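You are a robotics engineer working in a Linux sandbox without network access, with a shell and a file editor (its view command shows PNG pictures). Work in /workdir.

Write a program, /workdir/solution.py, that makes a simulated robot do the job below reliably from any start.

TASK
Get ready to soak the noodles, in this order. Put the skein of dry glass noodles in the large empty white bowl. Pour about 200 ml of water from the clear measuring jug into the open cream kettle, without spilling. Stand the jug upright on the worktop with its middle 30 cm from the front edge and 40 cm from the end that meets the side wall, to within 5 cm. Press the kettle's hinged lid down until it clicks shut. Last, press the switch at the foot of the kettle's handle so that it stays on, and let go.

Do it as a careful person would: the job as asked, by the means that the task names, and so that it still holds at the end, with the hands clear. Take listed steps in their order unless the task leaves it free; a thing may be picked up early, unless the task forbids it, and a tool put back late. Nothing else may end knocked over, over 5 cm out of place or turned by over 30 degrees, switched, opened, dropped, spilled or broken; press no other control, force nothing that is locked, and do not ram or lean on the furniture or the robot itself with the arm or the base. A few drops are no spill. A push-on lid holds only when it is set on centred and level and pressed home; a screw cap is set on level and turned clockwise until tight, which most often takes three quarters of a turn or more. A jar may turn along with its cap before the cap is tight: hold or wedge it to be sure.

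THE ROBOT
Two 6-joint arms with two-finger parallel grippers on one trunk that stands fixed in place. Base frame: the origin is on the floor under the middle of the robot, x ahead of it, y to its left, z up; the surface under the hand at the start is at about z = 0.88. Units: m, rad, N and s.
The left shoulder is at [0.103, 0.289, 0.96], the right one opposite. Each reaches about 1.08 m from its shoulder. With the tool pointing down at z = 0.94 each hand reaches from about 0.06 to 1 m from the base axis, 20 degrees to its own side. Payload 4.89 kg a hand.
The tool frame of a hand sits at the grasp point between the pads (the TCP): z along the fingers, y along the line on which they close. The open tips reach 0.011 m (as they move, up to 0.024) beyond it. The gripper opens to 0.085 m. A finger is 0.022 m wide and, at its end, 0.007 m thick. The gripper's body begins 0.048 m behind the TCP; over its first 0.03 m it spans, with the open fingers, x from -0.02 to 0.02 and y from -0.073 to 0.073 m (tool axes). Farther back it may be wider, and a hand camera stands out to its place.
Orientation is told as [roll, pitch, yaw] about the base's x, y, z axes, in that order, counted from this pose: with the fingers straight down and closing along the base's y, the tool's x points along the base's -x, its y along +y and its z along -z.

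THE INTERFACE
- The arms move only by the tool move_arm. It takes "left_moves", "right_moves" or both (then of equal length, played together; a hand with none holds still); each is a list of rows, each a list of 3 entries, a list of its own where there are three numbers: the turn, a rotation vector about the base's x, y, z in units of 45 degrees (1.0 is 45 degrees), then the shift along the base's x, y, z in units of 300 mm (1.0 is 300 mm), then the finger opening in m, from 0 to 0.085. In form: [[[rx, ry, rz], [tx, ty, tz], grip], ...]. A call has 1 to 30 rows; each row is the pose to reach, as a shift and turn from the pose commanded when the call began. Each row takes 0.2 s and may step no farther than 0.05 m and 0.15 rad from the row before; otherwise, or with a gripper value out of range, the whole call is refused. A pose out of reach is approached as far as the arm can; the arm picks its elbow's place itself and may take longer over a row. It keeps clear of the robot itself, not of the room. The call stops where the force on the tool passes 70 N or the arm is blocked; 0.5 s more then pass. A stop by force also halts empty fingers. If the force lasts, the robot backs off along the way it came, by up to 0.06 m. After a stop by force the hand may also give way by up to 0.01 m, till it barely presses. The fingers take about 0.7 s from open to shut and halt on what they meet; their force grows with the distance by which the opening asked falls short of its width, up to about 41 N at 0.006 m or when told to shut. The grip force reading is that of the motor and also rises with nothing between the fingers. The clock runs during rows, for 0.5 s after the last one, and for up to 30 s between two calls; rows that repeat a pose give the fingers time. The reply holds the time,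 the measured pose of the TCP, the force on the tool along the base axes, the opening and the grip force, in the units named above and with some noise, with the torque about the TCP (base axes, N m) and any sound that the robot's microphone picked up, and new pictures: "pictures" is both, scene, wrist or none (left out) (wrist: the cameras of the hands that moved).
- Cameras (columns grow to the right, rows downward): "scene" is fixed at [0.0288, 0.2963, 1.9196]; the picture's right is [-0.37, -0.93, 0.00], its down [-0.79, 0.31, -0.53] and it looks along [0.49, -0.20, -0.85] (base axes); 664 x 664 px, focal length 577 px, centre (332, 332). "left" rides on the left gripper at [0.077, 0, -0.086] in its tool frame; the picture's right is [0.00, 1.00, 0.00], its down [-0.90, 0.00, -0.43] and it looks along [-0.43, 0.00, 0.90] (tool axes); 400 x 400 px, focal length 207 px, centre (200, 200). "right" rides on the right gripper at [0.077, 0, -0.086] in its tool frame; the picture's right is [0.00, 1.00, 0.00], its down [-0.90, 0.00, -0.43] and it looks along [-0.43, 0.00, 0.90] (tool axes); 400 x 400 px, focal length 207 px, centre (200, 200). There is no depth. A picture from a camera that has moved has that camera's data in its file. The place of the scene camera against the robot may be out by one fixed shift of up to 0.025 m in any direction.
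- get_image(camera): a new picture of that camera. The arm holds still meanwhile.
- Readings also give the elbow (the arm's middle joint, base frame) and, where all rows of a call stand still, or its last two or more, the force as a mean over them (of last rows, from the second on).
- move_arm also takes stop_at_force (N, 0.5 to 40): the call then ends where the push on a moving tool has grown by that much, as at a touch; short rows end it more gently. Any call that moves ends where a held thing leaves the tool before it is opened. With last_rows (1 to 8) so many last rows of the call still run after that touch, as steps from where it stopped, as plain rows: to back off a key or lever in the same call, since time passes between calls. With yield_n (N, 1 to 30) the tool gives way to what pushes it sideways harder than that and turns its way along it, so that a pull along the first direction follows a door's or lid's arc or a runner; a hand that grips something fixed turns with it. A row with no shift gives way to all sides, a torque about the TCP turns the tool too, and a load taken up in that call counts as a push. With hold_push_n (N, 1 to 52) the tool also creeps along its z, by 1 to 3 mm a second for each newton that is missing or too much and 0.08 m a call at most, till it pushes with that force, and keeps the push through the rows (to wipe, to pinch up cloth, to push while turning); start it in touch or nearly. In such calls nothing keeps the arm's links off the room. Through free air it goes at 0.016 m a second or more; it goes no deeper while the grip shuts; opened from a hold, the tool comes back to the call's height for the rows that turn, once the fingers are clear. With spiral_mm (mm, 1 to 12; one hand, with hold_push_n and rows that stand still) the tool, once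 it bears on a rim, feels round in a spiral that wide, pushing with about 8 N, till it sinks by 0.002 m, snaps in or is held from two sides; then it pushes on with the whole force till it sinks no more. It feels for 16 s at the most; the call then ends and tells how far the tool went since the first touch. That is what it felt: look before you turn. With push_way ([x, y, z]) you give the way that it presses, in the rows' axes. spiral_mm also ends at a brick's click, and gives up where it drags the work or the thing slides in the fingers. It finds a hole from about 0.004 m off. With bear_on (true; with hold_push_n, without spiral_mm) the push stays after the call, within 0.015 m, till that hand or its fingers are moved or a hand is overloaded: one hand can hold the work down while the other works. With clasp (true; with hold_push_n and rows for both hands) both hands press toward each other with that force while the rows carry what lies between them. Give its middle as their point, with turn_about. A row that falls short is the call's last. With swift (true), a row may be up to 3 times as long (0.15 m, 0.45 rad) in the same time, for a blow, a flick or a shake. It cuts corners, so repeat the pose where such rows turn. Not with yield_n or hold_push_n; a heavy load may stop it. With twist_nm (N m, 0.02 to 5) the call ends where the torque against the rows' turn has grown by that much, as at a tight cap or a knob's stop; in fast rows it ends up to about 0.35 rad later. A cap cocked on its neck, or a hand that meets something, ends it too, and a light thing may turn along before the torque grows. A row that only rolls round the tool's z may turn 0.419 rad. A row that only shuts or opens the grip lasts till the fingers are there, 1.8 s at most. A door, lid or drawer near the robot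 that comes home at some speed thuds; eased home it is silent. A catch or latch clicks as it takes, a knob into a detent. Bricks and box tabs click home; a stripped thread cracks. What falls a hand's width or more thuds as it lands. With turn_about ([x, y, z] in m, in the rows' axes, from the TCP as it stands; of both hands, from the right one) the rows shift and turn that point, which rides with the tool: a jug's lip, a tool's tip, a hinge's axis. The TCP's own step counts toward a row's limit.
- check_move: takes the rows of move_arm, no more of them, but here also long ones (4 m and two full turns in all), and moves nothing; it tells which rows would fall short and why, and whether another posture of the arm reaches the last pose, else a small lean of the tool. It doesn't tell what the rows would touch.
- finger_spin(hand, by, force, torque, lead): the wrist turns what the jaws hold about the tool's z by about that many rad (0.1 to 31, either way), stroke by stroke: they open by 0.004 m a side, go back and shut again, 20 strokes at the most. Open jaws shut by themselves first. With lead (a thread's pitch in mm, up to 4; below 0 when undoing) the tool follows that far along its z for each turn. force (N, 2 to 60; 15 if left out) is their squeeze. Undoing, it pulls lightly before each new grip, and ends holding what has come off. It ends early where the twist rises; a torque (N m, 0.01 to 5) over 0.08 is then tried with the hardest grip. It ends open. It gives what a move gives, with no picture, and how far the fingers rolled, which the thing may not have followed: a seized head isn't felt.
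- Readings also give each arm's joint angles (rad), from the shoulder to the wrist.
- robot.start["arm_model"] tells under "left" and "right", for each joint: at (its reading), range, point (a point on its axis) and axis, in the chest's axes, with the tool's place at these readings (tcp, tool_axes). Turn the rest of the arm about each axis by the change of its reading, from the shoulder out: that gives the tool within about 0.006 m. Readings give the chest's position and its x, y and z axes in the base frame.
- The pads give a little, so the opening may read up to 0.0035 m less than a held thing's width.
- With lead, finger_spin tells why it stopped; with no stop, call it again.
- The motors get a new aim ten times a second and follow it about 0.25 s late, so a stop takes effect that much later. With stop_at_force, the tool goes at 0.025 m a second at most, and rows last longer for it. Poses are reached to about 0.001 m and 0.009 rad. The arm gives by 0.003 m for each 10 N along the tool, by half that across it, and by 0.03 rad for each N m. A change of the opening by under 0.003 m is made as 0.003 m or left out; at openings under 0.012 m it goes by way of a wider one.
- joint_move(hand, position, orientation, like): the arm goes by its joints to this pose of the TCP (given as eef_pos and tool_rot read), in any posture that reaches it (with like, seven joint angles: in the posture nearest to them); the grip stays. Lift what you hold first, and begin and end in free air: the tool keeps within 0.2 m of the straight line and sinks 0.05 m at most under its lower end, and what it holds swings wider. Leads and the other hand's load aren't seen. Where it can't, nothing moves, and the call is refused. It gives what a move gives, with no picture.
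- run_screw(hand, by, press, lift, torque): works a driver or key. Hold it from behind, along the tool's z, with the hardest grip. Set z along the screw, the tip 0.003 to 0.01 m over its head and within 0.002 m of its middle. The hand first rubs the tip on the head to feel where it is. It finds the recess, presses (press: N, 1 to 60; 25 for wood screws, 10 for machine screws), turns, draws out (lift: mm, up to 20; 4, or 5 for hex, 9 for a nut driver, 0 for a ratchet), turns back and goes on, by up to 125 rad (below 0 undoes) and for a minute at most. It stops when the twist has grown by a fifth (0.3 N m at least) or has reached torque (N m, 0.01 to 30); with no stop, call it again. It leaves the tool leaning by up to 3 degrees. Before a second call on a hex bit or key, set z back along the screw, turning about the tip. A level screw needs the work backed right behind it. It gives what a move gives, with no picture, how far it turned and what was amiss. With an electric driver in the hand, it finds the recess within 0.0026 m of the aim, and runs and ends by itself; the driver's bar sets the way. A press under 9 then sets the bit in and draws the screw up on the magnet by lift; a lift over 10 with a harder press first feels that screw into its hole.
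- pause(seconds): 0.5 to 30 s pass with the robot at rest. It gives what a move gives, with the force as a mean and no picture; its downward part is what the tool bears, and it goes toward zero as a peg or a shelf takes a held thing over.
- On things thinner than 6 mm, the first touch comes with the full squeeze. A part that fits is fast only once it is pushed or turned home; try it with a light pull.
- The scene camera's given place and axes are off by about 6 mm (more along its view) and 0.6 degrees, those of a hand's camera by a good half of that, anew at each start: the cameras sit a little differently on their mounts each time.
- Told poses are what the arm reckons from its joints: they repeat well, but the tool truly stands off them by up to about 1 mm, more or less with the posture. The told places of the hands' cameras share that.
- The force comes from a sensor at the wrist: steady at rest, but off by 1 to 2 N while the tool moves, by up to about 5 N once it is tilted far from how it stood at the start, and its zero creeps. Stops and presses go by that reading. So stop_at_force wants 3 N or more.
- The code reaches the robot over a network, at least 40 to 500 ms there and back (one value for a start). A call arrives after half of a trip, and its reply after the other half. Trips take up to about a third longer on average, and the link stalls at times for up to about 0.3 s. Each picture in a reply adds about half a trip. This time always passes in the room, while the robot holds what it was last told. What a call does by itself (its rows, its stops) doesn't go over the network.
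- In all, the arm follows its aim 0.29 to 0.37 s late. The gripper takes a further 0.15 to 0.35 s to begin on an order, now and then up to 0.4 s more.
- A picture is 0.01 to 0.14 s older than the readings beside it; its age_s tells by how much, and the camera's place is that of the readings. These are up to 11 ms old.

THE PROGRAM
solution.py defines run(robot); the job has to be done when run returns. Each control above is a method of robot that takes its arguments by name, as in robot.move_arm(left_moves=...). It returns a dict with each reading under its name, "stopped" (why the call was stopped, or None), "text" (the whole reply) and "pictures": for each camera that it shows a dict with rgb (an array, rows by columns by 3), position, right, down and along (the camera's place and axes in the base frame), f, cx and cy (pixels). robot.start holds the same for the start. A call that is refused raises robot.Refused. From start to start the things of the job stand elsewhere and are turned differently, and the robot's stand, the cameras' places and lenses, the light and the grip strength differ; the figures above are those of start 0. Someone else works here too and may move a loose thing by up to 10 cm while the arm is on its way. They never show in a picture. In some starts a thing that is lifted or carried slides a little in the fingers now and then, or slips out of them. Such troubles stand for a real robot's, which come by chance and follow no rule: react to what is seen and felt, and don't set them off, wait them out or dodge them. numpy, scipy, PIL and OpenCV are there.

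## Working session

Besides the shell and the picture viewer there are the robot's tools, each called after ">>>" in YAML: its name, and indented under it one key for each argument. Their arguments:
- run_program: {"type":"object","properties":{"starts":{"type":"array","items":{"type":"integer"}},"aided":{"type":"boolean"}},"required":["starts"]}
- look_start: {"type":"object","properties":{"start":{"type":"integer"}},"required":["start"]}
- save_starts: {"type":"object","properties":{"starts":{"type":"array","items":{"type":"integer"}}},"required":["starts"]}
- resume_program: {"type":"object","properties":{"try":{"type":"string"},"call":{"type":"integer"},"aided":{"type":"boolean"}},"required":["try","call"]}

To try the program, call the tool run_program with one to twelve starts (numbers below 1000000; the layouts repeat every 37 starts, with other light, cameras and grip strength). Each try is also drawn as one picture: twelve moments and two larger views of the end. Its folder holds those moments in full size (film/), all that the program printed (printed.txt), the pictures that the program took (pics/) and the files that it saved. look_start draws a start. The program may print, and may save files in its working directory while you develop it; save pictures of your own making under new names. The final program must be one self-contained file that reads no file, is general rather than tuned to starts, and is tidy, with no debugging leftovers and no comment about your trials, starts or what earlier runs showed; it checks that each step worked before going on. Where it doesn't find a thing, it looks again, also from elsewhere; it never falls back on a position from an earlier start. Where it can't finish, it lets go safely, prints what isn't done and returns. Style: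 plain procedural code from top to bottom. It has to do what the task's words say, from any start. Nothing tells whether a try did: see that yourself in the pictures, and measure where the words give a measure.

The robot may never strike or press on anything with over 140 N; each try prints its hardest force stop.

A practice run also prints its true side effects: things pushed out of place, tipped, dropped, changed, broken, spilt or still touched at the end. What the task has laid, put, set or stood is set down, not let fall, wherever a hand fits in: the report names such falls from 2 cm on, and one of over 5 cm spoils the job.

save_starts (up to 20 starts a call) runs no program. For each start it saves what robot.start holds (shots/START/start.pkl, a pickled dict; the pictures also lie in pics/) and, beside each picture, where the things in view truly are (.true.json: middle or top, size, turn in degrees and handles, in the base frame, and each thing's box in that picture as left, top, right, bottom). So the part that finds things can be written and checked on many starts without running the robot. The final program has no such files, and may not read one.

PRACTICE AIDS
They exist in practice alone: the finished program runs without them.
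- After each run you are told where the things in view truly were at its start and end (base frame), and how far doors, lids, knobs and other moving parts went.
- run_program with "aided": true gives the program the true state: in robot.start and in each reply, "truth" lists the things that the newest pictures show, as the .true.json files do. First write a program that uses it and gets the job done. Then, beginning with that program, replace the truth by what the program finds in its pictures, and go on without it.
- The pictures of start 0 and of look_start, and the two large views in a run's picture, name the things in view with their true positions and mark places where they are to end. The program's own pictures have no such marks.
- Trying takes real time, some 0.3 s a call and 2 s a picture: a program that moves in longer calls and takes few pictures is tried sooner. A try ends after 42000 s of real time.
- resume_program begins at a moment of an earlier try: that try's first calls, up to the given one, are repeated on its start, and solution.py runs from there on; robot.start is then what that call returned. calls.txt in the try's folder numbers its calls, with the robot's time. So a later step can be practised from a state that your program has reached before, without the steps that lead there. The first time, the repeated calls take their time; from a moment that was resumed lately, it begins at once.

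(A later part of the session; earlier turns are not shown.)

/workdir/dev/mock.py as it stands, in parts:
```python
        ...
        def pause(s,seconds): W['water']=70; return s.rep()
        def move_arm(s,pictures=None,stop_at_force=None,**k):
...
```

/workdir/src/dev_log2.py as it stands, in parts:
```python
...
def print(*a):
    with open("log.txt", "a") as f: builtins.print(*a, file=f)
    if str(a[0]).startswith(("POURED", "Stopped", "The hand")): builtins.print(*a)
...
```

```bash
cd /workdir; cp dev/final_v1.py /tmp/final_v1.py; cut -c1-230 runs/021_start74001/log.txt; diff <(cut -d' ' -f1-2 runs/021_start74001/calls.txt) <(head -23 runs/020_start74001/calls.txt | cut -d' ' -f1-2) -y
```

```text
STEP finding the things
 pic v01_start {'skein o': ([0.592, 0.178, 0.895], -15.0, 0), 'soaking': ([0.445, -0.26, 0.922], 169.0, 0), 'measuri': ([0.328, 0.042, 0.952], -136.0, 0)}
 pic v02_start {'skein o': ([0.592, 0.178, 0.895], -15.0, 0), 'soaking': ([0.445, -0.26, 0.922], 169.0, 0), 'measuri': ([0.328, 0.042, 0.952], -136.0, 0)}
  t=4.4 r [0.4997, -0.5597, 1.3608] [0.001, -0.002, -0.002] F [0.4, 0.3, 0.1] T [-0.04, 0.07, 0.0] w 0.0851 0.0 
SEE corner [0.253 0.602] yaw -0  merit [2.22, 2.18, 2.17, 2.06]
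SEE bowl [ 0.446 -0.26 ] yaw 0 err [ 1. -0.] 0  merit [2.08, 0.66, 0.52]
SEE jug [0.338 0.051] yaw -135 err [-0. -1.] 1  merit [1.47, 1.03, 0.48, 0.29]
SEE skein [0.593 0.178] yaw 164 err [ 1. -0.] -1  merit [1.78, 1.78, 1.49, 1.3]
SEE kettle [0.921 0.348] yaw -71 err [7. 2.] -1  merit [1.97, 0.34]
  t=10.8 l [0.368, 0.0518, 1.1799] [0.001, 0.0, 0.0] F [-0.1, 0.6, 0.5] T [-0.08, 0.0, 0.0] w 0.0851 0.1 
 pic v03_close_jug000 {'skein o': ([0.592, 0.178, 0.895], -15.0, 0), 'soaking': ([0.445, -0.26, 0.922], 169.0, 0), 'measuri': ([0.328, 0.042, 0.952], -136.0, 0)}
SEE jug [0.338 0.052] yaw -134 err [-1.  0.] 2  merit [1.7, 0.91, 0.25, 0.21]
STEP skein into the bowl
  t=12.1 r [0.4998, -0.56, 1.3603] [0.0, -0.002, -0.002] F [0.2, -0.1, -0.6] T [0.03, 0.05, 0.01] w 0.0851 0.0 
plan_pick left 0.025 [ 0.  0. -1.]
  t=15.1 l [0.5934, 0.1778, 1.094] [-0.002, 0.005, -0.276] F [-0.1, 0.0, 0.1] T [-0.02, -0.01, 0.01] w 0.0851 0.0 
 pic v04_close_skein190 {'skein o': ([0.592, 0.178, 0.895], -15.0, 0), 'soaking': ([0.445, -0.26, 0.922], 169.0, 0), 'measuri': ([0.328, 0.042, 0.952], -136.0, 0)}
SEE skein [0.593 0.177] yaw 166 err [ 1. -1.] 1  merit [1.77, 1.77, 1.77, 0.91]
  t=20.2 l [0.5933, 0.1767, 0.9995] [0.002, -0.004, -0.25] F [0.3, 0.3, 0.4] T [-0.04, 0.06, 0.0] w 0.0851 0.1 
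 pic v05_close_skein095 {'skein o': ([0.592, 0.178, 0.895], -15.0, 0), 'soaking': ([0.445, -0.26, 0.922], 169.0, 0), 'measuri': ([0.328, 0.042, 0.952], -136.0, 0)}
SEE skein [0.591 0.177] yaw 159 err [-1. -1.] -6  merit [1.31, 1.31, 1.14, 1.1]
  t=23.3 l [0.5905, 0.1766, 0.9535] [0.0, 0.0, -0.361] F [-0.3, -0.3, 0.6] T [0.03, -0.03, 0.0] w 0.0765 0.1 
  t=26.0 l [0.5907, 0.1768, 0.9041] [0.0, 0.0, -0.359] F [-0.4, -0.3, 0.4] T [0.05, -0.05, 0.01] w 0.0765 0.0 
  t=28.6 l [0.5906, 0.1768, 0.9043] [0.0, 0.0, -0.359] F [-0.1, -0.3, 0.6] T [0.04, -0.01, 0.0] w 0.0544 0.6 !! ['stopped in row 3 (left hand): the held thing left the tool; the commanded pose is now the measured one']
  t=31.3 l [0.5903, 0.1766, 1.0938] [0.0, -0.002, -0.359] F [-0.5, -0.2, -0.9] T [0.02, -0.07, -0.01] w 0.0525 3.2 
plan_drop left 0.012
  t=36.0 l [0.4454, -0.2604, 1.0845] [0.002, 0.0, -0.888] F [0.3, 0.1, -0.3] T [-0.02, 0.05, -0.01] w 0.0525 3.2 
 pic v06_close_bowl160 {'skein o': ([0.446, -0.261, 1.074], -46.0, 0), 'soaking': ([0.445, -0.26, 0.922], 169.0, 0), 'measuri': ([0.328, 0.042, 0.952], -136.0, 0)}
SEE bowl [ 0.445 -0.26 ] yaw 0 err [-0. -0.] 0  merit [2.06, 0.25, 0.24]
  t=40.1 l [0.4456, -0.2603, 1.0087] [0.002, 0.0, -0.888] F [0.2, 0.1, -0.1] T [-0.01, 0.02, 0.01] w 0.0525 3.5 
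 pic v07_close_bowl083 {'skein o': ([0.446, -0.261, 0.998], -45.0, 0), 'soaking': ([0.445, -0.26, 0.922], 169.0, 0), 'measuri': ([0.328, 0.042, 0.952], -136.0, 0)}
SEE bowl [ 0.445 -0.26 ] yaw 0 err [-0. -0.] 0  merit [1.71, 0.29, 0.28]
  t=44.4 l [0.4446, -0.2604, 0.9354] [0.002, 0.0, -0.888] F [-0.5, 0.2, -0.7] T [-0.04, -0.06, 0.0] w 0.0525 3.4 !! ["stopped in row 3 (left hand): the force on the tool changed by as much as was asked; the commanded pose now lies
  t=46.1 l [0.4444, -0.2603, 0.9356] [0.002, 0.0, -0.888] F [-0.3, 0.5, 0.2] T [-0.08, -0.04, 0.0] w 0.068 0.0 
  t=47.9 l [0.4448, -0.2605, 1.08] [-0.005, 0.004, -0.88] F [0.4, 0.3, 0.0] T [-0.05, 0.06, -0.02] w 0.068 0.0 
 pic v08_skein_is_in_bowl {'skein o': ([0.445, -0.261, 0.926], -45.0, 2), 'soaking': ([0.445, -0.26, 0.922], 169.0, 0), 'measuri': ([0.328, 0.042, 0.952], -136.0, 0)}
in bowl True (np.float64(0.946969696969697), np.float32(2.5785937))
  t=49.2 r [0.5001, -0.56, 1.36] [0.0, -0.002, -0.002] F [0.4, -0.2, -0.6] T [0.01, 0.08, -0.03] w 0.0851 0.2 
  t=50.7 l [0.4271, -0.2285, 1.1797] [-0.005, 0.004, -0.88] F [0.0, 0.2, -0.5] T [-0.03, -0.01, 0.0] w 0.068 0.1 
  t=55.5 l [0.4995, 0.3401, 1.541] [0.005, -1.049, -0.007] F [-0.6, -2.6, 2.0] T [0.23, 0.16, 0.29] w 0.068 0.1 
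1 4.4								1 4.4
2 10.8							      |	2 10.7
3 10.9							      |	3 10.8
4 12.1								4 12.1
5 15.1								5 15.1
6 15.2								6 15.2
7 20.2								7 20.2
8 20.3								8 20.3
9 23.3							      |	9 23.2
10 26.0								10 26.0
11 28.6								11 28.6
12 31.3							      |	12 31.5
13 36.0							      |	13 32.9
14 36.2								14 36.2
15 40.1							      |	15 36.4
16 40.2							      |	16 39.8
17 44.4							      |	17 39.9
18 46.1							      |	18 41.6
19 47.9							      |	19 43.2
20 48.1							      |	20 43.3
21 49.2							      |	21 48.2
22 50.7							      |	22 48.4
23 55.5							      |	23 51.3
```

```bash
cd /workdir; cat > solution.py <<'E'
def run(robot):
    r = robot.start
    print({k: r[k] for k in ("left_eef_pos", "left_tool_rot", "left_grip_width", "left_finger_force", "stopped")})
    r = robot.pause(seconds=1)
    print({k: r[k] for k in ("left_grip_width", "left_finger_force", "stopped")})
E
ls -d runs/00* runs/01[0-3]*; grep -n -i "grip\|0.05" dev/e1.py | head -30
```

```text
runs/002_start1
runs/004_start4
runs/005_start4
runs/006_start4
runs/007_start4
runs/008_start4
runs/009_start4
runs/010_start3
runs/010_start36
runs/012_start0
runs/012_start14
runs/012_start35
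runs/012_start6
runs/013_start0
12:    show(camgoto('left',[j[0]-0.21,j[1]+0.05,0.97],toolR(0,35)));snap('left','j4')
```

>>> resume_program:
  try: "020_start74001"
  call: 11

```text
start 74001: the program ran to its end; ended at 30 s after 1 calls; force stops 0; side effects: dry noodles is still touched; picture: runs/022_start74001/film.png
truly, at the start (base frame, m): skein of dry glass noodles middle [0.592, 0.178, 0.895], turned -15.0 degrees; soaking bowl middle [0.445, -0.26, 0.922], turned 169.0 degrees; measuring jug middle [0.328, 0.042, 0.952], turned -136.0 degrees; kettle middle [0.925, 0.317, 0.994], turned -70.0 degrees; worktop left of the sink top [0.45, -0.1, 0.88], turned -90.0 degrees; kettle lid middle [0.933, 0.297, 1.152], turned to 82.0 degrees (shut 0.0, open 82.0); kettle switch middle [0.842, 0.262, 0.918], turned to 0.0 degrees (shut 0.0, open 14.0)
truly, at the end (base frame, m): skein of dry glass noodles middle [0.592, 0.177, 0.895], turned -15.0 degrees; soaking bowl middle [0.445, -0.26, 0.922], turned 169.0 degrees; measuring jug middle [0.328, 0.042, 0.952], turned -136.0 degrees; kettle middle [0.925, 0.317, 0.994], turned -70.0 degrees; worktop left of the sink top [0.45, -0.1, 0.88], turned -90.0 degrees; kettle lid middle [0.933, 0.297, 1.152], turned to 82.0 degrees (shut 0.0, open 82.0); kettle switch middle [0.842, 0.262, 0.918], turned to 0.0 degrees (shut 0.0, open 14.0); dish cloth middle [0.691, 0.376, 0.896], its own corners [[0.66, 0.407, 0.881], [0.62, 0.327, 0.882], [0.762, 0.317, 0.881], [0.788, 0.493, 0.892]], 30% lying open; induction plate heat dial middle [0.689, -0.13, 0.917], turned to 210.0 degrees (shut 210.0, open 0.0); induction plate middle [0.865, -0.05, 0.912], turned -90.0 degrees; kettle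 base middle [0.914, 0.347, 0.891], turned -70.0 degrees; saucepan middle [0.813, -0.092, 1.012], turned -150.0 degrees
truly, parts that move: kettle lid turns from 0 (shut) to 82 (open) degrees: 82 at the start, 82 to 82 on the way, 82 at the end; kettle switch turns from 0 (shut) to 14 (open) degrees: 0 at the start, 0 to 0 on the way, 0 at the end; induction plate heat dial turns from 210 (shut) to 0 (open) degrees: 210 at the start, 210 to 210 on the way, 210 at the end
{'left_eef_pos': [0.5913, 0.177, 0.9038], 'left_tool_rot': [0.002, -0.002, -0.267], 'left_grip_width': 0.0541, 'left_finger_force': 0.5, 'stopped': 'stopped in row 3 (left hand): the held thing left the tool; the commanded pose is now the measured one'}
{'left_grip_width': 0.052, 'left_finger_force': 4.7, 'stopped': None}
```

>>> resume_program:
  try: "020_start74001"
  call: 12

```text
start 74001: the program ran to its end; ended at 33 s after 1 calls; force stops 0; side effects: none; picture: runs/023_start74001/film.png
truly, at the start (base frame, m): skein of dry glass noodles middle [0.592, 0.178, 0.895], turned -15.0 degrees; soaking bowl middle [0.445, -0.26, 0.922], turned 169.0 degrees; measuring jug middle [0.328, 0.042, 0.952], turned -136.0 degrees; kettle middle [0.925, 0.317, 0.994], turned -70.0 degrees; worktop left of the sink top [0.45, -0.1, 0.88], turned -90.0 degrees; kettle lid middle [0.933, 0.297, 1.152], turned to 82.0 degrees (shut 0.0, open 82.0); kettle switch middle [0.842, 0.262, 0.918], turned to 0.0 degrees (shut 0.0, open 14.0)
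truly, at the end (base frame, m): skein of dry glass noodles middle [0.592, 0.177, 0.895], turned -15.0 degrees; soaking bowl middle [0.445, -0.26, 0.922], turned 169.0 degrees; measuring jug middle [0.328, 0.042, 0.952], turned -136.0 degrees; kettle middle [0.925, 0.317, 0.994], turned -70.0 degrees; kettle lid middle [0.933, 0.297, 1.152], turned to 82.0 degrees (shut 0.0, open 82.0); dish cloth middle [0.691, 0.376, 0.896], its own corners [[0.66, 0.407, 0.881], [0.62, 0.327, 0.882], [0.762, 0.317, 0.881], [0.788, 0.493, 0.892]], 30% lying open; induction plate heat dial middle [0.689, -0.13, 0.917], turned to 210.0 degrees (shut 210.0, open 0.0); saucepan middle [0.813, -0.092, 1.012], turned -150.0 degrees; induction plate middle [0.865, -0.05, 0.912], turned -90.0 degrees; kettle base middle [0.914, 0.347, 0.891], turned -70.0 degrees
truly, parts that move: kettle lid turns from 0 (shut) to 82 (open) degrees: 82 at the start, 82 to 82 on the way, 82 at the end; kettle switch turns from 0 (shut) to 14 (open) degrees: 0 at the start, 0 to 0 on the way, 0 at the end; induction plate heat dial turns from 210 (shut) to 0 (open) degrees: 210 at the start, 210 to 210 on the way, 210 at the end
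{'left_eef_pos': [0.5912, 0.1769, 1.0939], 'left_tool_rot': [0.0, -0.002, -0.26], 'left_grip_width': 0.0509, 'left_finger_force': 0.1, 'stopped': None}
{'left_grip_width': 0.0509, 'left_finger_force': 0.0, 'stopped': None}
```

>>> resume_program:
  try: "020_start74001"
  call: 25

```text
start 74001: the program ran to its end; ended at 58 s after 1 calls; force stops 0; side effects: dry noodles broken; dry noodles is still touched; picture: runs/024_start74001/film.png
truly, at the start (base frame, m): skein of dry glass noodles middle [0.592, 0.178, 0.895], turned -15.0 degrees; soaking bowl middle [0.445, -0.26, 0.922], turned 169.0 degrees; measuring jug middle [0.328, 0.042, 0.952], turned -136.0 degrees; kettle middle [0.925, 0.317, 0.994], turned -70.0 degrees; worktop left of the sink top [0.45, -0.1, 0.88], turned -90.0 degrees; kettle lid middle [0.933, 0.297, 1.152], turned to 82.0 degrees (shut 0.0, open 82.0); kettle switch middle [0.842, 0.262, 0.918], turned to 0.0 degrees (shut 0.0, open 14.0)
truly, at the end (base frame, m): skein of dry glass noodles middle [0.591, 0.177, 0.895], turned -15.0 degrees; soaking bowl middle [0.445, -0.26, 0.922], turned 169.0 degrees; measuring jug middle [0.328, 0.042, 0.952], turned -136.0 degrees; kettle middle [0.925, 0.317, 0.994], turned -70.0 degrees; kettle lid middle [0.933, 0.297, 1.152], turned to 82.0 degrees (shut 0.0, open 82.0); dish cloth middle [0.691, 0.376, 0.896], its own corners [[0.66, 0.407, 0.881], [0.62, 0.327, 0.882], [0.762, 0.317, 0.881], [0.788, 0.493, 0.892]], 30% lying open; induction plate heat dial middle [0.689, -0.13, 0.917], turned to 210.0 degrees (shut 210.0, open 0.0); induction plate middle [0.865, -0.05, 0.912], turned -90.0 degrees; kettle base middle [0.914, 0.347, 0.891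], turned -70.0 degrees; saucepan middle [0.813, -0.092, 1.012], turned -150.0 degrees
truly, parts that move: kettle lid turns from 0 (shut) to 82 (open) degrees: 82 at the start, 82 to 82 on the way, 82 at the end; kettle switch turns from 0 (shut) to 14 (open) degrees: 0 at the start, 0 to 0 on the way, 0 at the end; induction plate heat dial turns from 210 (shut) to 0 (open) degrees: 210 at the start, 210 to 210 on the way, 210 at the end; kitchen scale tare button slides from 0 (shut) to 2 (open) mm: -0 at the start, -0 to -0 on the way, -0 at the end
{'left_eef_pos': [0.5956, 0.1754, 0.9033], 'left_tool_rot': [-0.002, 0.0, -0.267], 'left_grip_width': 0.0541, 'left_finger_force': 0.0, 'stopped': 'stopped in row 3 (left hand): the held thing left the tool; the commanded pose is now the measured one'}
{'left_grip_width': 0.0515, 'left_finger_force': 1.6, 'stopped': None}
```

>>> resume_program:
  try: "020_start74001"
  call: 26

```text
start 74001: the program ran to its end; ended at 61 s after 1 calls; force stops 0; side effects: dry noodles broken; dry noodles is still touched; picture: runs/025_start74001/film.png
truly, at the start (base frame, m): skein of dry glass noodles middle [0.592, 0.178, 0.895], turned -15.0 degrees; soaking bowl middle [0.445, -0.26, 0.922], turned 169.0 degrees; measuring jug middle [0.328, 0.042, 0.952], turned -136.0 degrees; kettle middle [0.925, 0.317, 0.994], turned -70.0 degrees; worktop left of the sink top [0.45, -0.1, 0.88], turned -90.0 degrees; kettle lid middle [0.933, 0.297, 1.152], turned to 82.0 degrees (shut 0.0, open 82.0); kettle switch middle [0.842, 0.262, 0.918], turned to 0.0 degrees (shut 0.0, open 14.0)
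truly, at the end (base frame, m): skein of dry glass noodles middle [0.591, 0.177, 1.085], turned -15.0 degrees; soaking bowl middle [0.445, -0.26, 0.922], turned 169.0 degrees; measuring jug middle [0.328, 0.042, 0.952], turned -136.0 degrees; kettle middle [0.925, 0.317, 0.994], turned -70.0 degrees; kettle lid middle [0.933, 0.297, 1.152], turned to 82.0 degrees (shut 0.0, open 82.0); dish cloth middle [0.691, 0.376, 0.896], its own corners [[0.66, 0.407, 0.881], [0.62, 0.327, 0.882], [0.762, 0.317, 0.881], [0.788, 0.493, 0.892]], 30% lying open; induction plate heat dial middle [0.689, -0.13, 0.917], turned to 210.0 degrees (shut 210.0, open 0.0); saucepan middle [0.813, -0.092, 1.012], turned -150.0 degrees; induction plate middle [0.865, -0.05, 0.912], turned -90.0 degrees; kettle base middle [0.914, 0.347, 0.891], turned -70.0 degrees
truly, parts that move: kettle lid turns from 0 (shut) to 82 (open) degrees: 82 at the start, 82 to 82 on the way, 82 at the end; kettle switch turns from 0 (shut) to 14 (open) degrees: 0 at the start, 0 to 0 on the way, 0 at the end; induction plate heat dial turns from 210 (shut) to 0 (open) degrees: 210 at the start, 210 to 210 on the way, 210 at the end
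{'left_eef_pos': [0.5953, 0.1755, 1.0937], 'left_tool_rot': [-0.002, 0.0, -0.267], 'left_grip_width': 0.0515, 'left_finger_force': 1.5, 'stopped': None}
{'left_grip_width': 0.0515, 'left_finger_force': 0.9, 'stopped': None}
```

```bash
cd /workdir; grep -h -B1 -m1 " w 0.05[34]" runs/016_start{112,126,115}/log.txt runs/014_start0/log.txt | cut -c1-250; ls runs/002_start1 runs/004_start4; head -40 runs/002_start1/printed.txt | cut -c1-220; cat > solution.py <<'E'
def show(r):
    print("%.2f" % r["clock"], r["left_grip_width"], r["left_finger_force"], r["left_force"], r["stopped"], r.get("heard"))
def run(robot):
    show(robot.start)
    show(robot.move_arm(left_moves=[[[0,0,0],[0,0,0.001],0.051]], pictures="none"))
    for i in range(32):
        r = robot.get_image(camera="left")
        print("%.2f" % r["clock"], r.get("left_grip_width"), r.get("left_finger_force"), r.get("heard"))
    for i in range(4):
        show(robot.pause(seconds=0.5))
E
```

```text
  t=25.8 l [0.5923, 0.1767, 0.9042] [0.0, -0.002, -0.318] F [-0.2, 0.2, -0.3] T [-0.03, -0.01, 0.01] w 0.0764 0.2 
  t=28.2 l [0.5923, 0.1767, 0.9046] [-0.002, -0.002, -0.318] F [-0.4, 0.4, 0.8] T [-0.07, 0.0, 0.0] w 0.0545 5.6 
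--
  t=38.4 r [0.3532, 0.2474, 0.9036] [-0.003, 0.0, -1.723] F [0.0, -0.1, 0.1] T [0.03, 0.0, 0.03] w 0.0762 0.1 
  t=40.7 r [0.3535, 0.2474, 0.9043] [-0.002, 0.0, -1.723] F [-0.3, -0.3, 0.6] T [0.02, -0.03, 0.03] w 0.0531 10.7 
--
  t=32.2 r [0.3702, 0.1201, 0.9042] [-0.002, -0.002, 1.786] F [-0.3, -0.1, 0.8] T [-0.02, -0.05, 0.02] w 0.076 0.1 
  t=34.9 r [0.3702, 0.1201, 0.9047] [-0.002, -0.002, 1.786] F [-0.8, -0.3, 4.9] T [-0.03, 0.04, 0.04] w 0.0532 9.5 
--
  t=23.7 l [0.3483, 0.3541, 0.9047] [0.002, -0.002, -0.522] F [0.1, -0.2, 0.5] T [0.03, 0.01, 0.02] w 0.0764 0.1 
  t=26.3 l [0.3483, 0.3543, 0.9054] [0.0, -0.002, -0.522] F [-0.7, -0.7, 3.6] T [0.0, -0.01, -0.01] w 0.0536 9.8 
runs/002_start1:
pics

runs/004_start4:
calls.txt
film
film.png
j1.pkl
j2.pkl
j3.pkl
j4.pkl
j5.pkl
j6.pkl
jtop.pkl
k0.pkl
k1.pkl
k2.pkl
k3.pkl
k4.pkl
pics
printed.txt
s1.pkl
s2.pkl
solution.pyhead: cannot open 'runs/002_start1/printed.txt' for reading: No such file or directory
```

>>> resume_program:
  try: "020_start74001"
  call: 10

```text
start 74001: the program crashed; ended at 29 s after 2 calls; force stops 0; side effects: dry noodles is still touched; picture: runs/026_start74001/film.png
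truly, at the start (base frame, m): skein of dry glass noodles middle [0.592, 0.178, 0.895], turned -15.0 degrees; soaking bowl middle [0.445, -0.26, 0.922], turned 169.0 degrees; measuring jug middle [0.328, 0.042, 0.952], turned -136.0 degrees; kettle middle [0.925, 0.317, 0.994], turned -70.0 degrees; worktop left of the sink top [0.45, -0.1, 0.88], turned -90.0 degrees; kettle lid middle [0.933, 0.297, 1.152], turned to 82.0 degrees (shut 0.0, open 82.0); kettle switch middle [0.842, 0.262, 0.918], turned to 0.0 degrees (shut 0.0, open 14.0)
truly, at the end (base frame, m): skein of dry glass noodles middle [0.592, 0.177, 0.895], turned -15.0 degrees; soaking bowl middle [0.445, -0.26, 0.922], turned 169.0 degrees; measuring jug middle [0.328, 0.042, 0.952], turned -136.0 degrees; kettle middle [0.925, 0.317, 0.994], turned -70.0 degrees; kettle lid middle [0.933, 0.297, 1.152], turned to 82.0 degrees (shut 0.0, open 82.0); dish cloth middle [0.691, 0.376, 0.896], its own corners [[0.66, 0.407, 0.881], [0.62, 0.327, 0.882], [0.762, 0.317, 0.881], [0.788, 0.493, 0.892]], 30% lying open; induction plate heat dial middle [0.689, -0.13, 0.917], turned to 210.0 degrees (shut 210.0, open 0.0); induction plate middle [0.865, -0.05, 0.912], turned -90.0 degrees; kettle base middle [0.914, 0.347, 0.891], turned -70.0 degrees; saucepan middle [0.813, -0.092, 1.012], turned -150.0 degrees
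truly, parts that move: kettle lid turns from 0 (shut) to 82 (open) degrees: 82 at the start, 82 to 82 on the way, 82 at the end; kettle switch turns from 0 (shut) to 14 (open) degrees: 0 at the start, 0 to 0 on the way, 0 at the end; induction plate heat dial turns from 210 (shut) to 0 (open) degrees: 210 at the start, 210 to 210 on the way, 210 at the end
26.00 0.0765 0.1 [-0.1, -0.3, 0.2] None None
28.60 0.0536 0.0 [-0.5, -0.2, 0.3] stopped in row 1 (left hand): the held thing left the tool; the commanded pose is now the measured one None
Traceback (most recent call last):
  File "solution.py", line 8, in run
    print("%.2f" % r["clock"], r.get("left_grip_width"), r.get("left_finger_force"), r.get("heard"))
                   ~^^^^^^^^^
KeyError: 'clock'
```

```bash
cd /workdir; cat > solution.py <<'E'
def show(r):
    print("%.2f" % r["clock"], r["left_eef_pos"], r["left_grip_width"], r["left_finger_force"], r["left_force"], r["stopped"], r.get("heard"))
def run(robot):
    show(robot.start)
    show(robot.move_arm(left_moves=[[[0,0,0],[0,0,0.012],0.076]], pictures="none"))
    show(robot.move_arm(left_moves=[[[0,0,0],[0,0,-0.012],0.051]], pictures="none"))
    for i in range(14):
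        show(robot.pause(seconds=0.5))
E
grep -ln "broken" runs/*/calls.txt runs/*/printed.txt 2>/dev/null; grep -n "0\.05\|skein" runs/00[5-9]*/solution.py | grep -i "grip" | head -20
```

```text
runs/005_start4/solution.py:74:    show(S['r']); show(setgrip('left',0.053,3)); 
runs/005_start4/solution.py:79:    setgrip('left',0.07); goto('left',[b[0],b[1],1.15]); tr('skein of dry glass noodles','a2','left')
runs/005_start4/solution.py:85:    goto('left',g+[0,0,0.1],R,0.05); snap('left','a3'); show(goto('left',g)); show(setgrip('left',0,3)); tr(save='a4',cam='left')
runs/005_start4/solution.py:93:    show(goto('left',g2,step=0.01)); show(setgrip('left',0.05)); tr()
```

>>> resume_program:
  try: "020_start74001"
  call: 10

```text
start 74001: the program ran to its end; ended at 45 s after 16 calls; force stops 0; side effects: dry noodles is still touched; picture: runs/027_start74001/film.png
truly, at the start (base frame, m): skein of dry glass noodles middle [0.592, 0.178, 0.895], turned -15.0 degrees; soaking bowl middle [0.445, -0.26, 0.922], turned 169.0 degrees; measuring jug middle [0.328, 0.042, 0.952], turned -136.0 degrees; kettle middle [0.925, 0.317, 0.994], turned -70.0 degrees; worktop left of the sink top [0.45, -0.1, 0.88], turned -90.0 degrees; kettle lid middle [0.933, 0.297, 1.152], turned to 82.0 degrees (shut 0.0, open 82.0); kettle switch middle [0.842, 0.262, 0.918], turned to 0.0 degrees (shut 0.0, open 14.0)
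truly, at the end (base frame, m): skein of dry glass noodles middle [0.592, 0.177, 0.895], turned -15.0 degrees; soaking bowl middle [0.445, -0.26, 0.922], turned 169.0 degrees; measuring jug middle [0.328, 0.042, 0.952], turned -136.0 degrees; kettle middle [0.925, 0.317, 0.994], turned -70.0 degrees; kettle lid middle [0.933, 0.297, 1.152], turned to 82.0 degrees (shut 0.0, open 82.0); dish cloth middle [0.691, 0.376, 0.896], its own corners [[0.66, 0.407, 0.881], [0.62, 0.327, 0.882], [0.762, 0.317, 0.881], [0.788, 0.493, 0.892]], 30% lying open; induction plate heat dial middle [0.689, -0.13, 0.917], turned to 210.0 degrees (shut 210.0, open 0.0); induction plate middle [0.865, -0.05, 0.912], turned -90.0 degrees; kettle base middle [0.914, 0.347, 0.891], turned -70.0 degrees; saucepan middle [0.813, -0.092, 1.012], turned -150.0 degrees
truly, parts that move: kettle lid turns from 0 (shut) to 82 (open) degrees: 82 at the start, 82 to 82 on the way, 82 at the end; kettle switch turns from 0 (shut) to 14 (open) degrees: 0 at the start, 0 to 0 on the way, 0 at the end; induction plate heat dial turns from 210 (shut) to 0 (open) degrees: 210 at the start, 210 to 210 on the way, 210 at the end
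26.00 [0.5914, 0.177, 0.9036] 0.0765 0.1 [-0.1, -0.3, 0.2] None None
26.90 [0.5912, 0.1769, 0.908] 0.0765 0.0 [-0.3, -0.1, -0.2] None None
28.50 [0.5915, 0.177, 0.9043] 0.0525 14.8 [0.2, 0.0, 0.2] None None
29.60 [0.5913, 0.177, 0.9038] 0.0536 0.1 [-0.2, 0.2, -0.4] None None
30.80 [0.5913, 0.1769, 0.9041] 0.052 4.0 [-0.3, 0.0, 1.0] None None
31.90 [0.5913, 0.1769, 0.9041] 0.052 3.5 [-0.4, 0.1, 1.0] None None
33.00 [0.5913, 0.1769, 0.9041] 0.052 3.9 [0.0, 0.1, 1.1] None None
34.10 [0.5913, 0.1769, 0.9041] 0.052 3.8 [-0.3, -0.1, 1.0] None None
35.30 [0.5913, 0.1769, 0.9041] 0.052 4.1 [0.1, 0.3, 1.2] None None
36.40 [0.5913, 0.1769, 0.9041] 0.052 3.9 [-0.1, 0.1, 1.2] None None
37.50 [0.5913, 0.1769, 0.9041] 0.052 3.3 [0.0, -0.1, 0.9] None None
38.60 [0.5913, 0.1769, 0.9041] 0.052 3.4 [0.0, 0.4, 1.2] None None
39.80 [0.5913, 0.1769, 0.9041] 0.052 3.8 [-0.3, -0.1, 0.9] None None
40.90 [0.5913, 0.1769, 0.9041] 0.052 4.4 [0.0, -0.1, 1.1] None None
42.20 [0.5913, 0.1769, 0.9041] 0.052 3.6 [-0.2, 0.0, 0.8] None None
43.30 [0.5913, 0.1769, 0.9041] 0.052 3.5 [0.0, -0.2, 1.0] None None
44.50 [0.5913, 0.1769, 0.9041] 0.052 4.6 [0.0, 0.2, 1.0] None None
```

```bash
cd /workdir; head -14 runs/016_start112/calls.txt; head -16 runs/016_start126/calls.txt; sed -i 's/range(14)/range(5)/' solution.py; sed -n 60,80p runs/005_start4/solution.py; head -30 runs/005_start4/printed.txt | cut -c1-200
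```

```text
1 4.3 s move_arm
2 10.3 s move_arm
3 10.5 s get_image
4 11.7 s move_arm
5 14.7 s move_arm
6 14.9 s get_image
7 19.9 s move_arm
8 20.1 s get_image
9 23.0 s move_arm
10 25.8 s move_arm
11 28.2 s move_arm
12 31.0 s move_arm
13 35.6 s move_arm
14 35.8 s get_image
1 4.6 s move_arm
2 7.7 s move_arm
3 7.8 s get_image
4 10.5 s move_arm
5 10.7 s get_image
6 14.5 s move_arm
7 14.7 s get_image
8 18.5 s move_arm
9 25.4 s move_arm
10 27.4 s move_arm
11 27.6 s get_image
12 32.5 s move_arm
13 32.7 s get_image
14 35.6 s move_arm
15 38.4 s move_arm
16 40.7 s move_arm
    if save: pickle.dump(dict(pic=r['pictures'][cam],truth=r.get('truth')),open(save+'.pkl','wb'))
    x=truth(r).get(name)
    print('      TRUE',{k:v for k,v in x.items() if k not in('box','name','size')} if x else None)
    return x
def wait(t):
    S['r']=S['robot'].pause(seconds=t); return S['r']
def run(robot):
    init(robot)
    T=truth()
    goto('right',[0.2,-0.6,1.3])
    sk=T['skein of dry glass noodles']; b=np.array(T['soaking bowl']['centre'])
    p=np.array(sk['centre']); yaw=sk['yaw']
    R=toolR(yaw,90)
    goto('left',[p[0],p[1],1.1],R,0.075); goto('left',[p[0],p[1],0.903],R)
    show(S['r']); show(setgrip('left',0.053,3)); 
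    goto('left',[p[0],p[1],1.12]); show(S['r']); snap('left','a0')
    goto('left',[b[0],b[1],1.12],toolR(-60,90));snap('left','a1')
    goto('left',[b[0],b[1],0.96]);
    show(goto('left',[b[0],b[1],0.90],stop_at_force=3)); tr('skein of dry glass noodles')
    setgrip('left',0.07); goto('left',[b[0],b[1],1.15]); tr('skein of dry glass noodles','a2','left')
    j=T['measuring jug']; a=rad(j['yaw']); u=np.array([np.cos(a),np.sin(a),0])
 t=8.8 p [0.3719, 0.1214, 0.9035] rot [0.0, 0.0, -1.429] F [0.5, 0.5, 0.4] T [-0.06, 0.06, 0.01] w 0.0751 ff 0.0 q [0.449, 0.0, 0.0, 2.227, 2.229, 1.571, -0.983] 
 t=10.5 p [0.372, 0.1214, 0.9038] rot [0.0, -0.002, -1.429] F [0.1, 0.2, 0.8] T [-0.02, 0.02, 0.01] w 0.0543 ff 3.3 q [0.447, 0.0, 0.0, 2.227, 2.229, 1.571, -0.983] 
 t=12.4 p [0.372, 0.1212, 1.1198] rot [0.002, -0.002, -1.429] F [0.4, 0.3, -0.9] T [-0.04, 0.05, 0.01] w 0.0543 ff 3.2 q [0.449, -0.194, 0.0, 1.803, 1.611, 1.571, -0.983] 
 t=19.5 p [0.4611, -0.2961, 0.9341] rot [0.003, 0.005, -1.051] F [0.5, 0.1, -0.4] T [-0.01, 0.05, 0.01] w 0.0543 ff 2.7 q [0.897, 0.866, 0.0, 0.857, 1.717, 1.574, -0.154] STOP stopped in row 2 (left h
     ["stopped in row 2 (left hand): the force on the tool changed by as much as was asked; the commanded pose now lies on the row's line, as far along as the tool got"]
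      TRUE {'centre': [0.462, -0.296, 0.929], 'yaw': -60.0, 'tilt': 1, 'foot_top_z': [0.913, 0.945]}
      TRUE {'centre': [0.461, -0.297, 0.926], 'yaw': -59.0, 'tilt': 1, 'foot_top_z': [0.91, 0.942]}
 t=30.7 p [0.5271, 0.1716, 0.995] rot [0.001, 0.0, 1.462] F [0.2, -0.1, 0.3] T [0.01, 0.03, 0.01] w 0.0501 ff 0.0 q [0.232, 0.113, 0.0, 1.836, 1.948, 1.571, 1.695] 
 t=32.6 p [0.527, 0.1717, 0.9951] rot [0.001, 0.002, 1.462] F [0.1, 0.7, 0.7] T [-0.07, 0.23, -0.04] w 0.022 ff 40.3 q [0.232, 0.113, 0.0, 1.838, 1.95, 1.569, 1.693] 
      TRUE {'centre': [0.519, 0.095, 0.953], 'yaw': 84.0, 'tilt': 0, 'foot_top_z': [0.88, 1.025], 'handles': [[0.528, 0.175, 0.96]]}
 t=35.3 p [0.527, 0.1717, 0.9951] rot [0.001, 0.002, 1.462] F [0.0, 0.4, 0.3] T [-0.13, 0.03, -0.06] w 0.022 ff 39.3 q [0.232, 0.113, 0.0, 1.838, 1.95, 1.569, 1.693] 
 t=36.6 p [0.5272, 0.1727, 1.0248] rot [0.002, -0.005, 1.463] F [0.3, 0.3, -3.3] T [0.15, 0.07, -0.01] w 0.022 ff 39.7 q [0.234, 0.089, 0.0, 1.782, 1.869, 1.576, 1.696] 
      TRUE {'centre': [0.52, 0.103, 0.965], 'yaw': 84.0, 'tilt': 13, 'foot_top_z': [0.874, 1.055], 'handles': [[0.528, 0.18, 0.99]]}
 t=39.4 p [0.5272, 0.1727, 1.0248] rot [0.002, -0.005, 1.463] F [0.3, 0.5, -2.9] T [0.18, 0.06, -0.01] w 0.022 ff 39.3 q [0.234, 0.089, 0.0, 1.782, 1.869, 1.576, 1.696] 
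 t=42.0 p [0.5272, 0.1727, 1.0248] rot [0.002, -0.005, 1.463] F [0.5, 0.4, -2.8] T [0.19, 0.05, 0.0] w 0.022 ff 39.7 q [0.234, 0.089, 0.0, 1.782, 1.871, 1.576, 1.696] 
 t=44.5 p [0.5272, 0.1726, 1.0248] rot [0.0, -0.005, 1.463] F [0.4, 0.4, -2.8] T [0.17, 0.02, 0.01] w 0.022 ff 39.4 q [0.232, 0.089, 0.0, 1.782, 1.871, 1.576, 1.696] 
 t=47.2 p [0.5272, 0.1726, 1.0248] rot [0.0, -0.005, 1.463] F [0.7, 0.5, -2.9] T [0.14, 0.08, 0.01] w 0.022 ff 39.7 q [0.232, 0.089, 0.0, 1.784, 1.871, 1.576, 1.696] 
      TRUE {'centre': [0.52, 0.103, 0.965], 'yaw': 84.0, 'tilt': 13, 'foot_top_z': [0.874, 1.055], 'handles': [[0.528, 0.18, 0.99]]}
clock: 47.2
left_eef_pos: [0.5272, 0.1726, 1.0248]
left_tool_rot: [0.0, -0.005, 1.463]
left_force: [0.7, 0.5, -2.9]
left_mean force: [0.49, 0.45, -2.88]
left_ft_torque: [0.14, 0.08, 0.01]
left_grip_width: 0.022
left_finger_force: 39.7
left_joint angles: [0.232, 0.089, 0.0, 1.784, 1.871, 1.576, 1.696]
left_elbow: [0.0948, 0.4041, 1.3831]
right_eef_pos: [0.2003, -0.6, 1.3]
right_tool_rot: [0.0, 0.0, 0.0]
```

>>> resume_program:
  try: "016_start112"
  call: 10

```text
start 112: the program ran to its end; ended at 34 s after 7 calls; force stops 0; side effects: dry noodles is still touched; picture: runs/028_start112/film.png
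truly, at the start (base frame, m): skein of dry glass noodles middle [0.592, 0.178, 0.895], turned -15.0 degrees; soaking bowl middle [0.445, -0.26, 0.922], turned 169.0 degrees; measuring jug middle [0.328, 0.042, 0.952], turned -136.0 degrees; kettle middle [0.925, 0.317, 0.994], turned -70.0 degrees; worktop left of the sink top [0.45, -0.1, 0.88], turned -90.0 degrees; kettle lid middle [0.933, 0.297, 1.152], turned to 82.0 degrees (shut 0.0, open 82.0); kettle switch middle [0.842, 0.262, 0.918], turned to 0.0 degrees (shut 0.0, open 14.0)
truly, at the end (base frame, m): skein of dry glass noodles middle [0.592, 0.177, 0.895], turned -15.0 degrees; soaking bowl middle [0.445, -0.26, 0.922], turned 169.0 degrees; measuring jug middle [0.328, 0.042, 0.952], turned -136.0 degrees; kettle middle [0.925, 0.317, 0.994], turned -70.0 degrees; worktop left of the sink top [0.45, -0.1, 0.88], turned -90.0 degrees; kettle lid middle [0.933, 0.297, 1.152], turned to 82.0 degrees (shut 0.0, open 82.0); kettle switch middle [0.842, 0.262, 0.918], turned to 0.0 degrees (shut 0.0, open 14.0); dish cloth middle [0.691, 0.376, 0.896], its own corners [[0.66, 0.407, 0.881], [0.62, 0.327, 0.882], [0.762, 0.317, 0.881], [0.788, 0.493, 0.892]], 30% lying open; induction plate heat dial middle [0.689, -0.13, 0.917], turned to 210.0 degrees (shut 210.0, open 0.0); induction plate middle [0.865, -0.05, 0.912], turned -90.0 degrees; kettle base middle [0.914, 0.347, 0.891], turned -70.0 degrees; saucepan middle [0.813, -0.092, 1.012], turned -150.0 degrees
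truly, parts that move: kettle lid turns from 0 (shut) to 82 (open) degrees: 82 at the start, 82 to 82 on the way, 82 at the end; kettle switch turns from 0 (shut) to 14 (open) degrees: 0 at the start, 0 to 0 on the way, 0 at the end; induction plate heat dial turns from 210 (shut) to 0 (open) degrees: 210 at the start, 210 to 210 on the way, 210 at the end
25.80 [0.5924, 0.1769, 0.9039] 0.0764 0.2 [-0.2, 0.2, -0.3] None None
26.80 [0.5934, 0.1763, 0.9072] 0.0764 0.1 [0.1, 0.3, -0.4] None None
28.40 [0.5931, 0.1762, 0.9047] 0.0545 5.2 [-0.3, 0.3, 0.3] None None
29.60 [0.5931, 0.1762, 0.9047] 0.0545 5.2 [-0.1, 0.1, 0.0] None None
30.80 [0.5931, 0.1762, 0.9047] 0.0545 5.5 [-0.3, 0.2, 0.7] None None
32.00 [0.5931, 0.1762, 0.9047] 0.0545 4.9 [-0.3, 0.3, 0.5] None None
33.10 [0.5931, 0.1762, 0.9047] 0.0545 5.2 [-0.3, 0.2, 0.3] None None
34.30 [0.593, 0.1762, 0.9047] 0.0545 5.6 [-0.4, 0.1, 0.5] None None
```

```bash
cd /workdir; cat > solution.py <<'E'
def show(tag, r):
    print(tag, "%.2f" % r["clock"], r["left_grip_width"], r["left_finger_force"], r["stopped"] and r["stopped"][:60], r.get("heard") or "")
def grip(robot, w, dz=0.0):
    show("ask %.4f" % w, robot.move_arm(left_moves=[[[0,0,0],[0,0,dz],w]], pictures="none"))
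def run(robot):
    for w in (0.055, 0.054, 0.053, 0.052, 0.051):
        grip(robot, 0.059, 0.012)
        grip(robot, w, -0.012)
        for i in range(2):
            show("          ", robot.pause(seconds=0.5))
E
```

```text
(no output)
```

>>> resume_program:
  try: "020_start74001"
  call: 10

```text
start 74001: the program ran to its end; ended at 53 s after 20 calls; force stops 0; side effects: dry noodles is still touched; picture: runs/029_start74001/film.png
truly, at the start (base frame, m): skein of dry glass noodles middle [0.592, 0.178, 0.895], turned -15.0 degrees; soaking bowl middle [0.445, -0.26, 0.922], turned 169.0 degrees; measuring jug middle [0.328, 0.042, 0.952], turned -136.0 degrees; kettle middle [0.925, 0.317, 0.994], turned -70.0 degrees; worktop left of the sink top [0.45, -0.1, 0.88], turned -90.0 degrees; kettle lid middle [0.933, 0.297, 1.152], turned to 82.0 degrees (shut 0.0, open 82.0); kettle switch middle [0.842, 0.262, 0.918], turned to 0.0 degrees (shut 0.0, open 14.0)
truly, at the end (base frame, m): skein of dry glass noodles middle [0.592, 0.177, 0.895], turned -15.0 degrees; soaking bowl middle [0.445, -0.26, 0.922], turned 169.0 degrees; measuring jug middle [0.328, 0.042, 0.952], turned -136.0 degrees; kettle middle [0.925, 0.317, 0.994], turned -70.0 degrees; kettle lid middle [0.933, 0.297, 1.152], turned to 82.0 degrees (shut 0.0, open 82.0); dish cloth middle [0.691, 0.376, 0.896], its own corners [[0.66, 0.407, 0.881], [0.62, 0.327, 0.882], [0.762, 0.317, 0.881], [0.788, 0.493, 0.892]], 30% lying open; induction plate heat dial middle [0.689, -0.13, 0.917], turned to 210.0 degrees (shut 210.0, open 0.0); induction plate middle [0.865, -0.05, 0.912], turned -90.0 degrees; kettle base middle [0.914, 0.347, 0.891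], turned -70.0 degrees; saucepan middle [0.813, -0.092, 1.012], turned -150.0 degrees
truly, parts that move: kettle lid turns from 0 (shut) to 82 (open) degrees: 82 at the start, 82 to 82 on the way, 82 at the end; kettle switch turns from 0 (shut) to 14 (open) degrees: 0 at the start, 0 to 0 on the way, 0 at the end; induction plate heat dial turns from 210 (shut) to 0 (open) degrees: 210 at the start, 210 to 210 on the way, 210 at the end
ask 0.0590 27.60 0.0592 0.0 None 
ask 0.0550 29.10 0.0557 1.0 None 
           30.30 0.0557 1.2 None 
           31.40 0.0557 0.7 None 
ask 0.0590 33.00 0.0595 0.1 None 
ask 0.0540 34.70 0.0576 0.0 None 
           35.90 0.0544 0.0 None 
           37.00 0.0544 0.1 None 
ask 0.0590 38.60 0.0595 0.1 None 
ask 0.0530 40.20 0.0541 1.1 None 
           41.30 0.0541 1.1 None 
           42.50 0.0541 1.1 None 
ask 0.0590 44.10 0.0589 0.1 None 
ask 0.0520 45.60 0.0528 3.5 None 
           46.80 0.0528 3.8 None 
           48.00 0.0528 3.2 None 
ask 0.0590 49.60 0.0595 0.1 None 
ask 0.0510 51.20 0.0525 6.3 None 
           52.30 0.0525 6.2 None 
           53.40 0.0525 6.5 None
```

>>> resume_program:
  try: "016_start112"
  call: 10

```text
start 112: the program ran to its end; ended at 54 s after 20 calls; force stops 0; side effects: dry noodles is still touched; picture: runs/030_start112/film.png
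truly, at the start (base frame, m): skein of dry glass noodles middle [0.592, 0.178, 0.895], turned -15.0 degrees; soaking bowl middle [0.445, -0.26, 0.922], turned 169.0 degrees; measuring jug middle [0.328, 0.042, 0.952], turned -136.0 degrees; kettle middle [0.925, 0.317, 0.994], turned -70.0 degrees; worktop left of the sink top [0.45, -0.1, 0.88], turned -90.0 degrees; kettle lid middle [0.933, 0.297, 1.152], turned to 82.0 degrees (shut 0.0, open 82.0); kettle switch middle [0.842, 0.262, 0.918], turned to 0.0 degrees (shut 0.0, open 14.0)
truly, at the end (base frame, m): skein of dry glass noodles middle [0.591, 0.177, 0.895], turned -14.0 degrees; soaking bowl middle [0.445, -0.26, 0.922], turned 169.0 degrees; measuring jug middle [0.328, 0.042, 0.952], turned -136.0 degrees; kettle middle [0.925, 0.317, 0.994], turned -70.0 degrees; kettle lid middle [0.933, 0.297, 1.152], turned to 82.0 degrees (shut 0.0, open 82.0); kettle switch middle [0.842, 0.262, 0.918], turned to 0.0 degrees (shut 0.0, open 14.0); dish cloth middle [0.691, 0.376, 0.896], its own corners [[0.66, 0.407, 0.881], [0.62, 0.327, 0.882], [0.762, 0.317, 0.881], [0.788, 0.493, 0.892]], 30% lying open; induction plate heat dial middle [0.689, -0.13, 0.917], turned to 210.0 degrees (shut 210.0, open 0.0); induction plate middle [0.865, -0.05, 0.912], turned -90.0 degrees; kettle base middle [0.914, 0.347, 0.891], turned -70.0 degrees; saucepan middle [0.813, -0.092, 1.012], turned -150.0 degrees
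truly, parts that move: kettle lid turns from 0 (shut) to 82 (open) degrees: 82 at the start, 82 to 82 on the way, 82 at the end; kettle switch turns from 0 (shut) to 14 (open) degrees: 0 at the start, 0 to 0 on the way, 0 at the end; induction plate heat dial turns from 210 (shut) to 0 (open) degrees: 210 at the start, 210 to 210 on the way, 210 at the end
ask 0.0590 27.40 0.0592 0.1 None 
ask 0.0550 29.10 0.0556 0.5 None 
           30.20 0.0556 0.5 None 
           31.50 0.0556 0.8 None 
ask 0.0590 33.10 0.0596 0.1 None 
ask 0.0540 34.70 0.0573 0.0 None 
           35.90 0.0552 2.0 None 
           37.00 0.0552 1.5 None 
ask 0.0590 38.70 0.0588 0.1 None 
ask 0.0530 40.30 0.0547 2.9 None 
           41.50 0.0547 3.7 None 
           42.70 0.0547 3.4 None 
ask 0.0590 44.30 0.0596 0.2 None 
ask 0.0520 45.90 0.0547 3.6 None 
           47.10 0.0547 4.0 None 
           48.20 0.0547 4.0 None 
ask 0.0590 49.90 0.0592 0.0 None 
ask 0.0510 51.50 0.0545 5.4 None 
           52.60 0.0545 5.4 None 
           53.80 0.0545 5.4 None
```

```bash
cd /workdir; cat > /tmp/probe.py <<'E'
def show(tag, r):
    print(tag, "%.2f" % r["clock"], r["left_grip_width"], r["left_finger_force"], r["stopped"] and r["stopped"][:60] or "", r.get("heard") or "")
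def grip(robot, w, dz=0.0):
    show("ask %.4f" % w, robot.move_arm(left_moves=[[[0,0,0],[0,0,dz],w]], pictures="none"))
def run(robot):
    for a, w in PLAN:
        grip(robot, a, 0.012)
        grip(robot, w, -0.012)
        for i in range(3):
            show("          ", robot.pause(seconds=0.5))
E
(echo "PLAN=[(0.059,0.051),(0.059,0.054),(0.059,0.051)]"; cat /tmp/probe.py) > solution.py
for f in runs/01[4-7]_*/log.txt; do echo -n "$f "; awk '/STEP skein/{s=1} /STEP water/{s=2} s==1&&/ w /{for(i=1;i<=NF;i++) if($i=="w" && $(i+1)<0.06 && !a++) printf "%s/%s ", $(i+1), $(i+2)} s==2&&/ w /{for(i=1;i<=NF;i++) if($i=="w" && $(i+1)<0.015 && $(i+1)>0.005 && !b++) printf "jug %s/%s ", $(i+1), $(i+2)}' $f; echo; done; cat runs/01[4-7]_*/log.txt | awk '{for(i=1;i<=NF;i++) if($i=="w" && $(i+1)>0.058) print $(i+2)}' | sort -n | uniq -c
```

```text
runs/014_start0/log.txt 0.0536/9.8 jug 0.01/40.5 
runs/014_start16/log.txt 0.0541/5.0 jug 0.0099/25.0 
runs/014_start26/log.txt 0.054/6.5 
runs/014_start29/log.txt 0.0536/6.5 jug 0.01/39.7 
runs/014_start35/log.txt 0.0539/5.0 jug 0.0099/24.6 
runs/014_start9/log.txt 0.054/6.1 
runs/015_start100/log.txt 0.054/6.3 jug 0.0105/22.8 
runs/015_start102/log.txt 0.0533/7.9 jug 0.0101/28.0 
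runs/015_start108/log.txt 0.0536/6.3 jug 0.0099/36.8 
runs/015_start79/log.txt 0.0536/8.6 jug 0.0099/29.2 
runs/015_start81/log.txt 0.054/5.4 jug 0.0105/23.2 
runs/015_start83/log.txt 0.0536/6.5 jug 0.01/40.6 
runs/015_start86/log.txt 0.054/5.2 jug 0.0104/23.1 
runs/015_start95/log.txt 0.054/6.7 jug 0.0104/19.8 
runs/016_start112/log.txt 0.0545/5.6 jug 0.0104/22.6 
runs/016_start113/log.txt 0.0541/5.9 jug 0.0099/25.9 
runs/016_start115/log.txt 0.0532/9.5 jug 0.0099/41.4 
runs/016_start119/log.txt 0.054/7.1 jug 0.01/36.0 
runs/016_start121/log.txt 0.0536/6.5 jug 0.0099/38.7 
runs/016_start122/log.txt 0.054/5.9 
runs/016_start126/log.txt 0.0531/10.7 jug 0.0099/41.0 
runs/016_start128/log.txt 0.0532/7.9 jug 0.01/33.7 
runs/016_start129/log.txt 0.0536/7.4 jug 0.0101/29.6 
runs/016_start130/log.txt 0.0537/7.3 jug 0.0105/22.7 
runs/016_start133/log.txt 0.0543/5.9 jug 0.0103/21.8 
runs/016_start3/log.txt 0.0536/7.6 jug 0.0099/32.8 
runs/017_start122/log.txt 0.054/5.5 jug 0.01/27.2 
runs/017_start126/log.txt 0.0538/9.7 jug 0.0099/40.2 
runs/017_start134/log.txt 0.0536/6.0 jug 0.0099/32.9 
runs/017_start135/log.txt 0.0513/0.0 jug 0.0099/31.6 
runs/017_start136/log.txt 0.0541/5.6 jug 0.0103/22.9 
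runs/017_start138/log.txt 0.0532/6.0 jug 0.0099/40.7 
    504 0.0
    531 0.1
     87 0.2
      4 0.3
      2 0.5
      1 0.6
      1 1.2
      1 1.3
```

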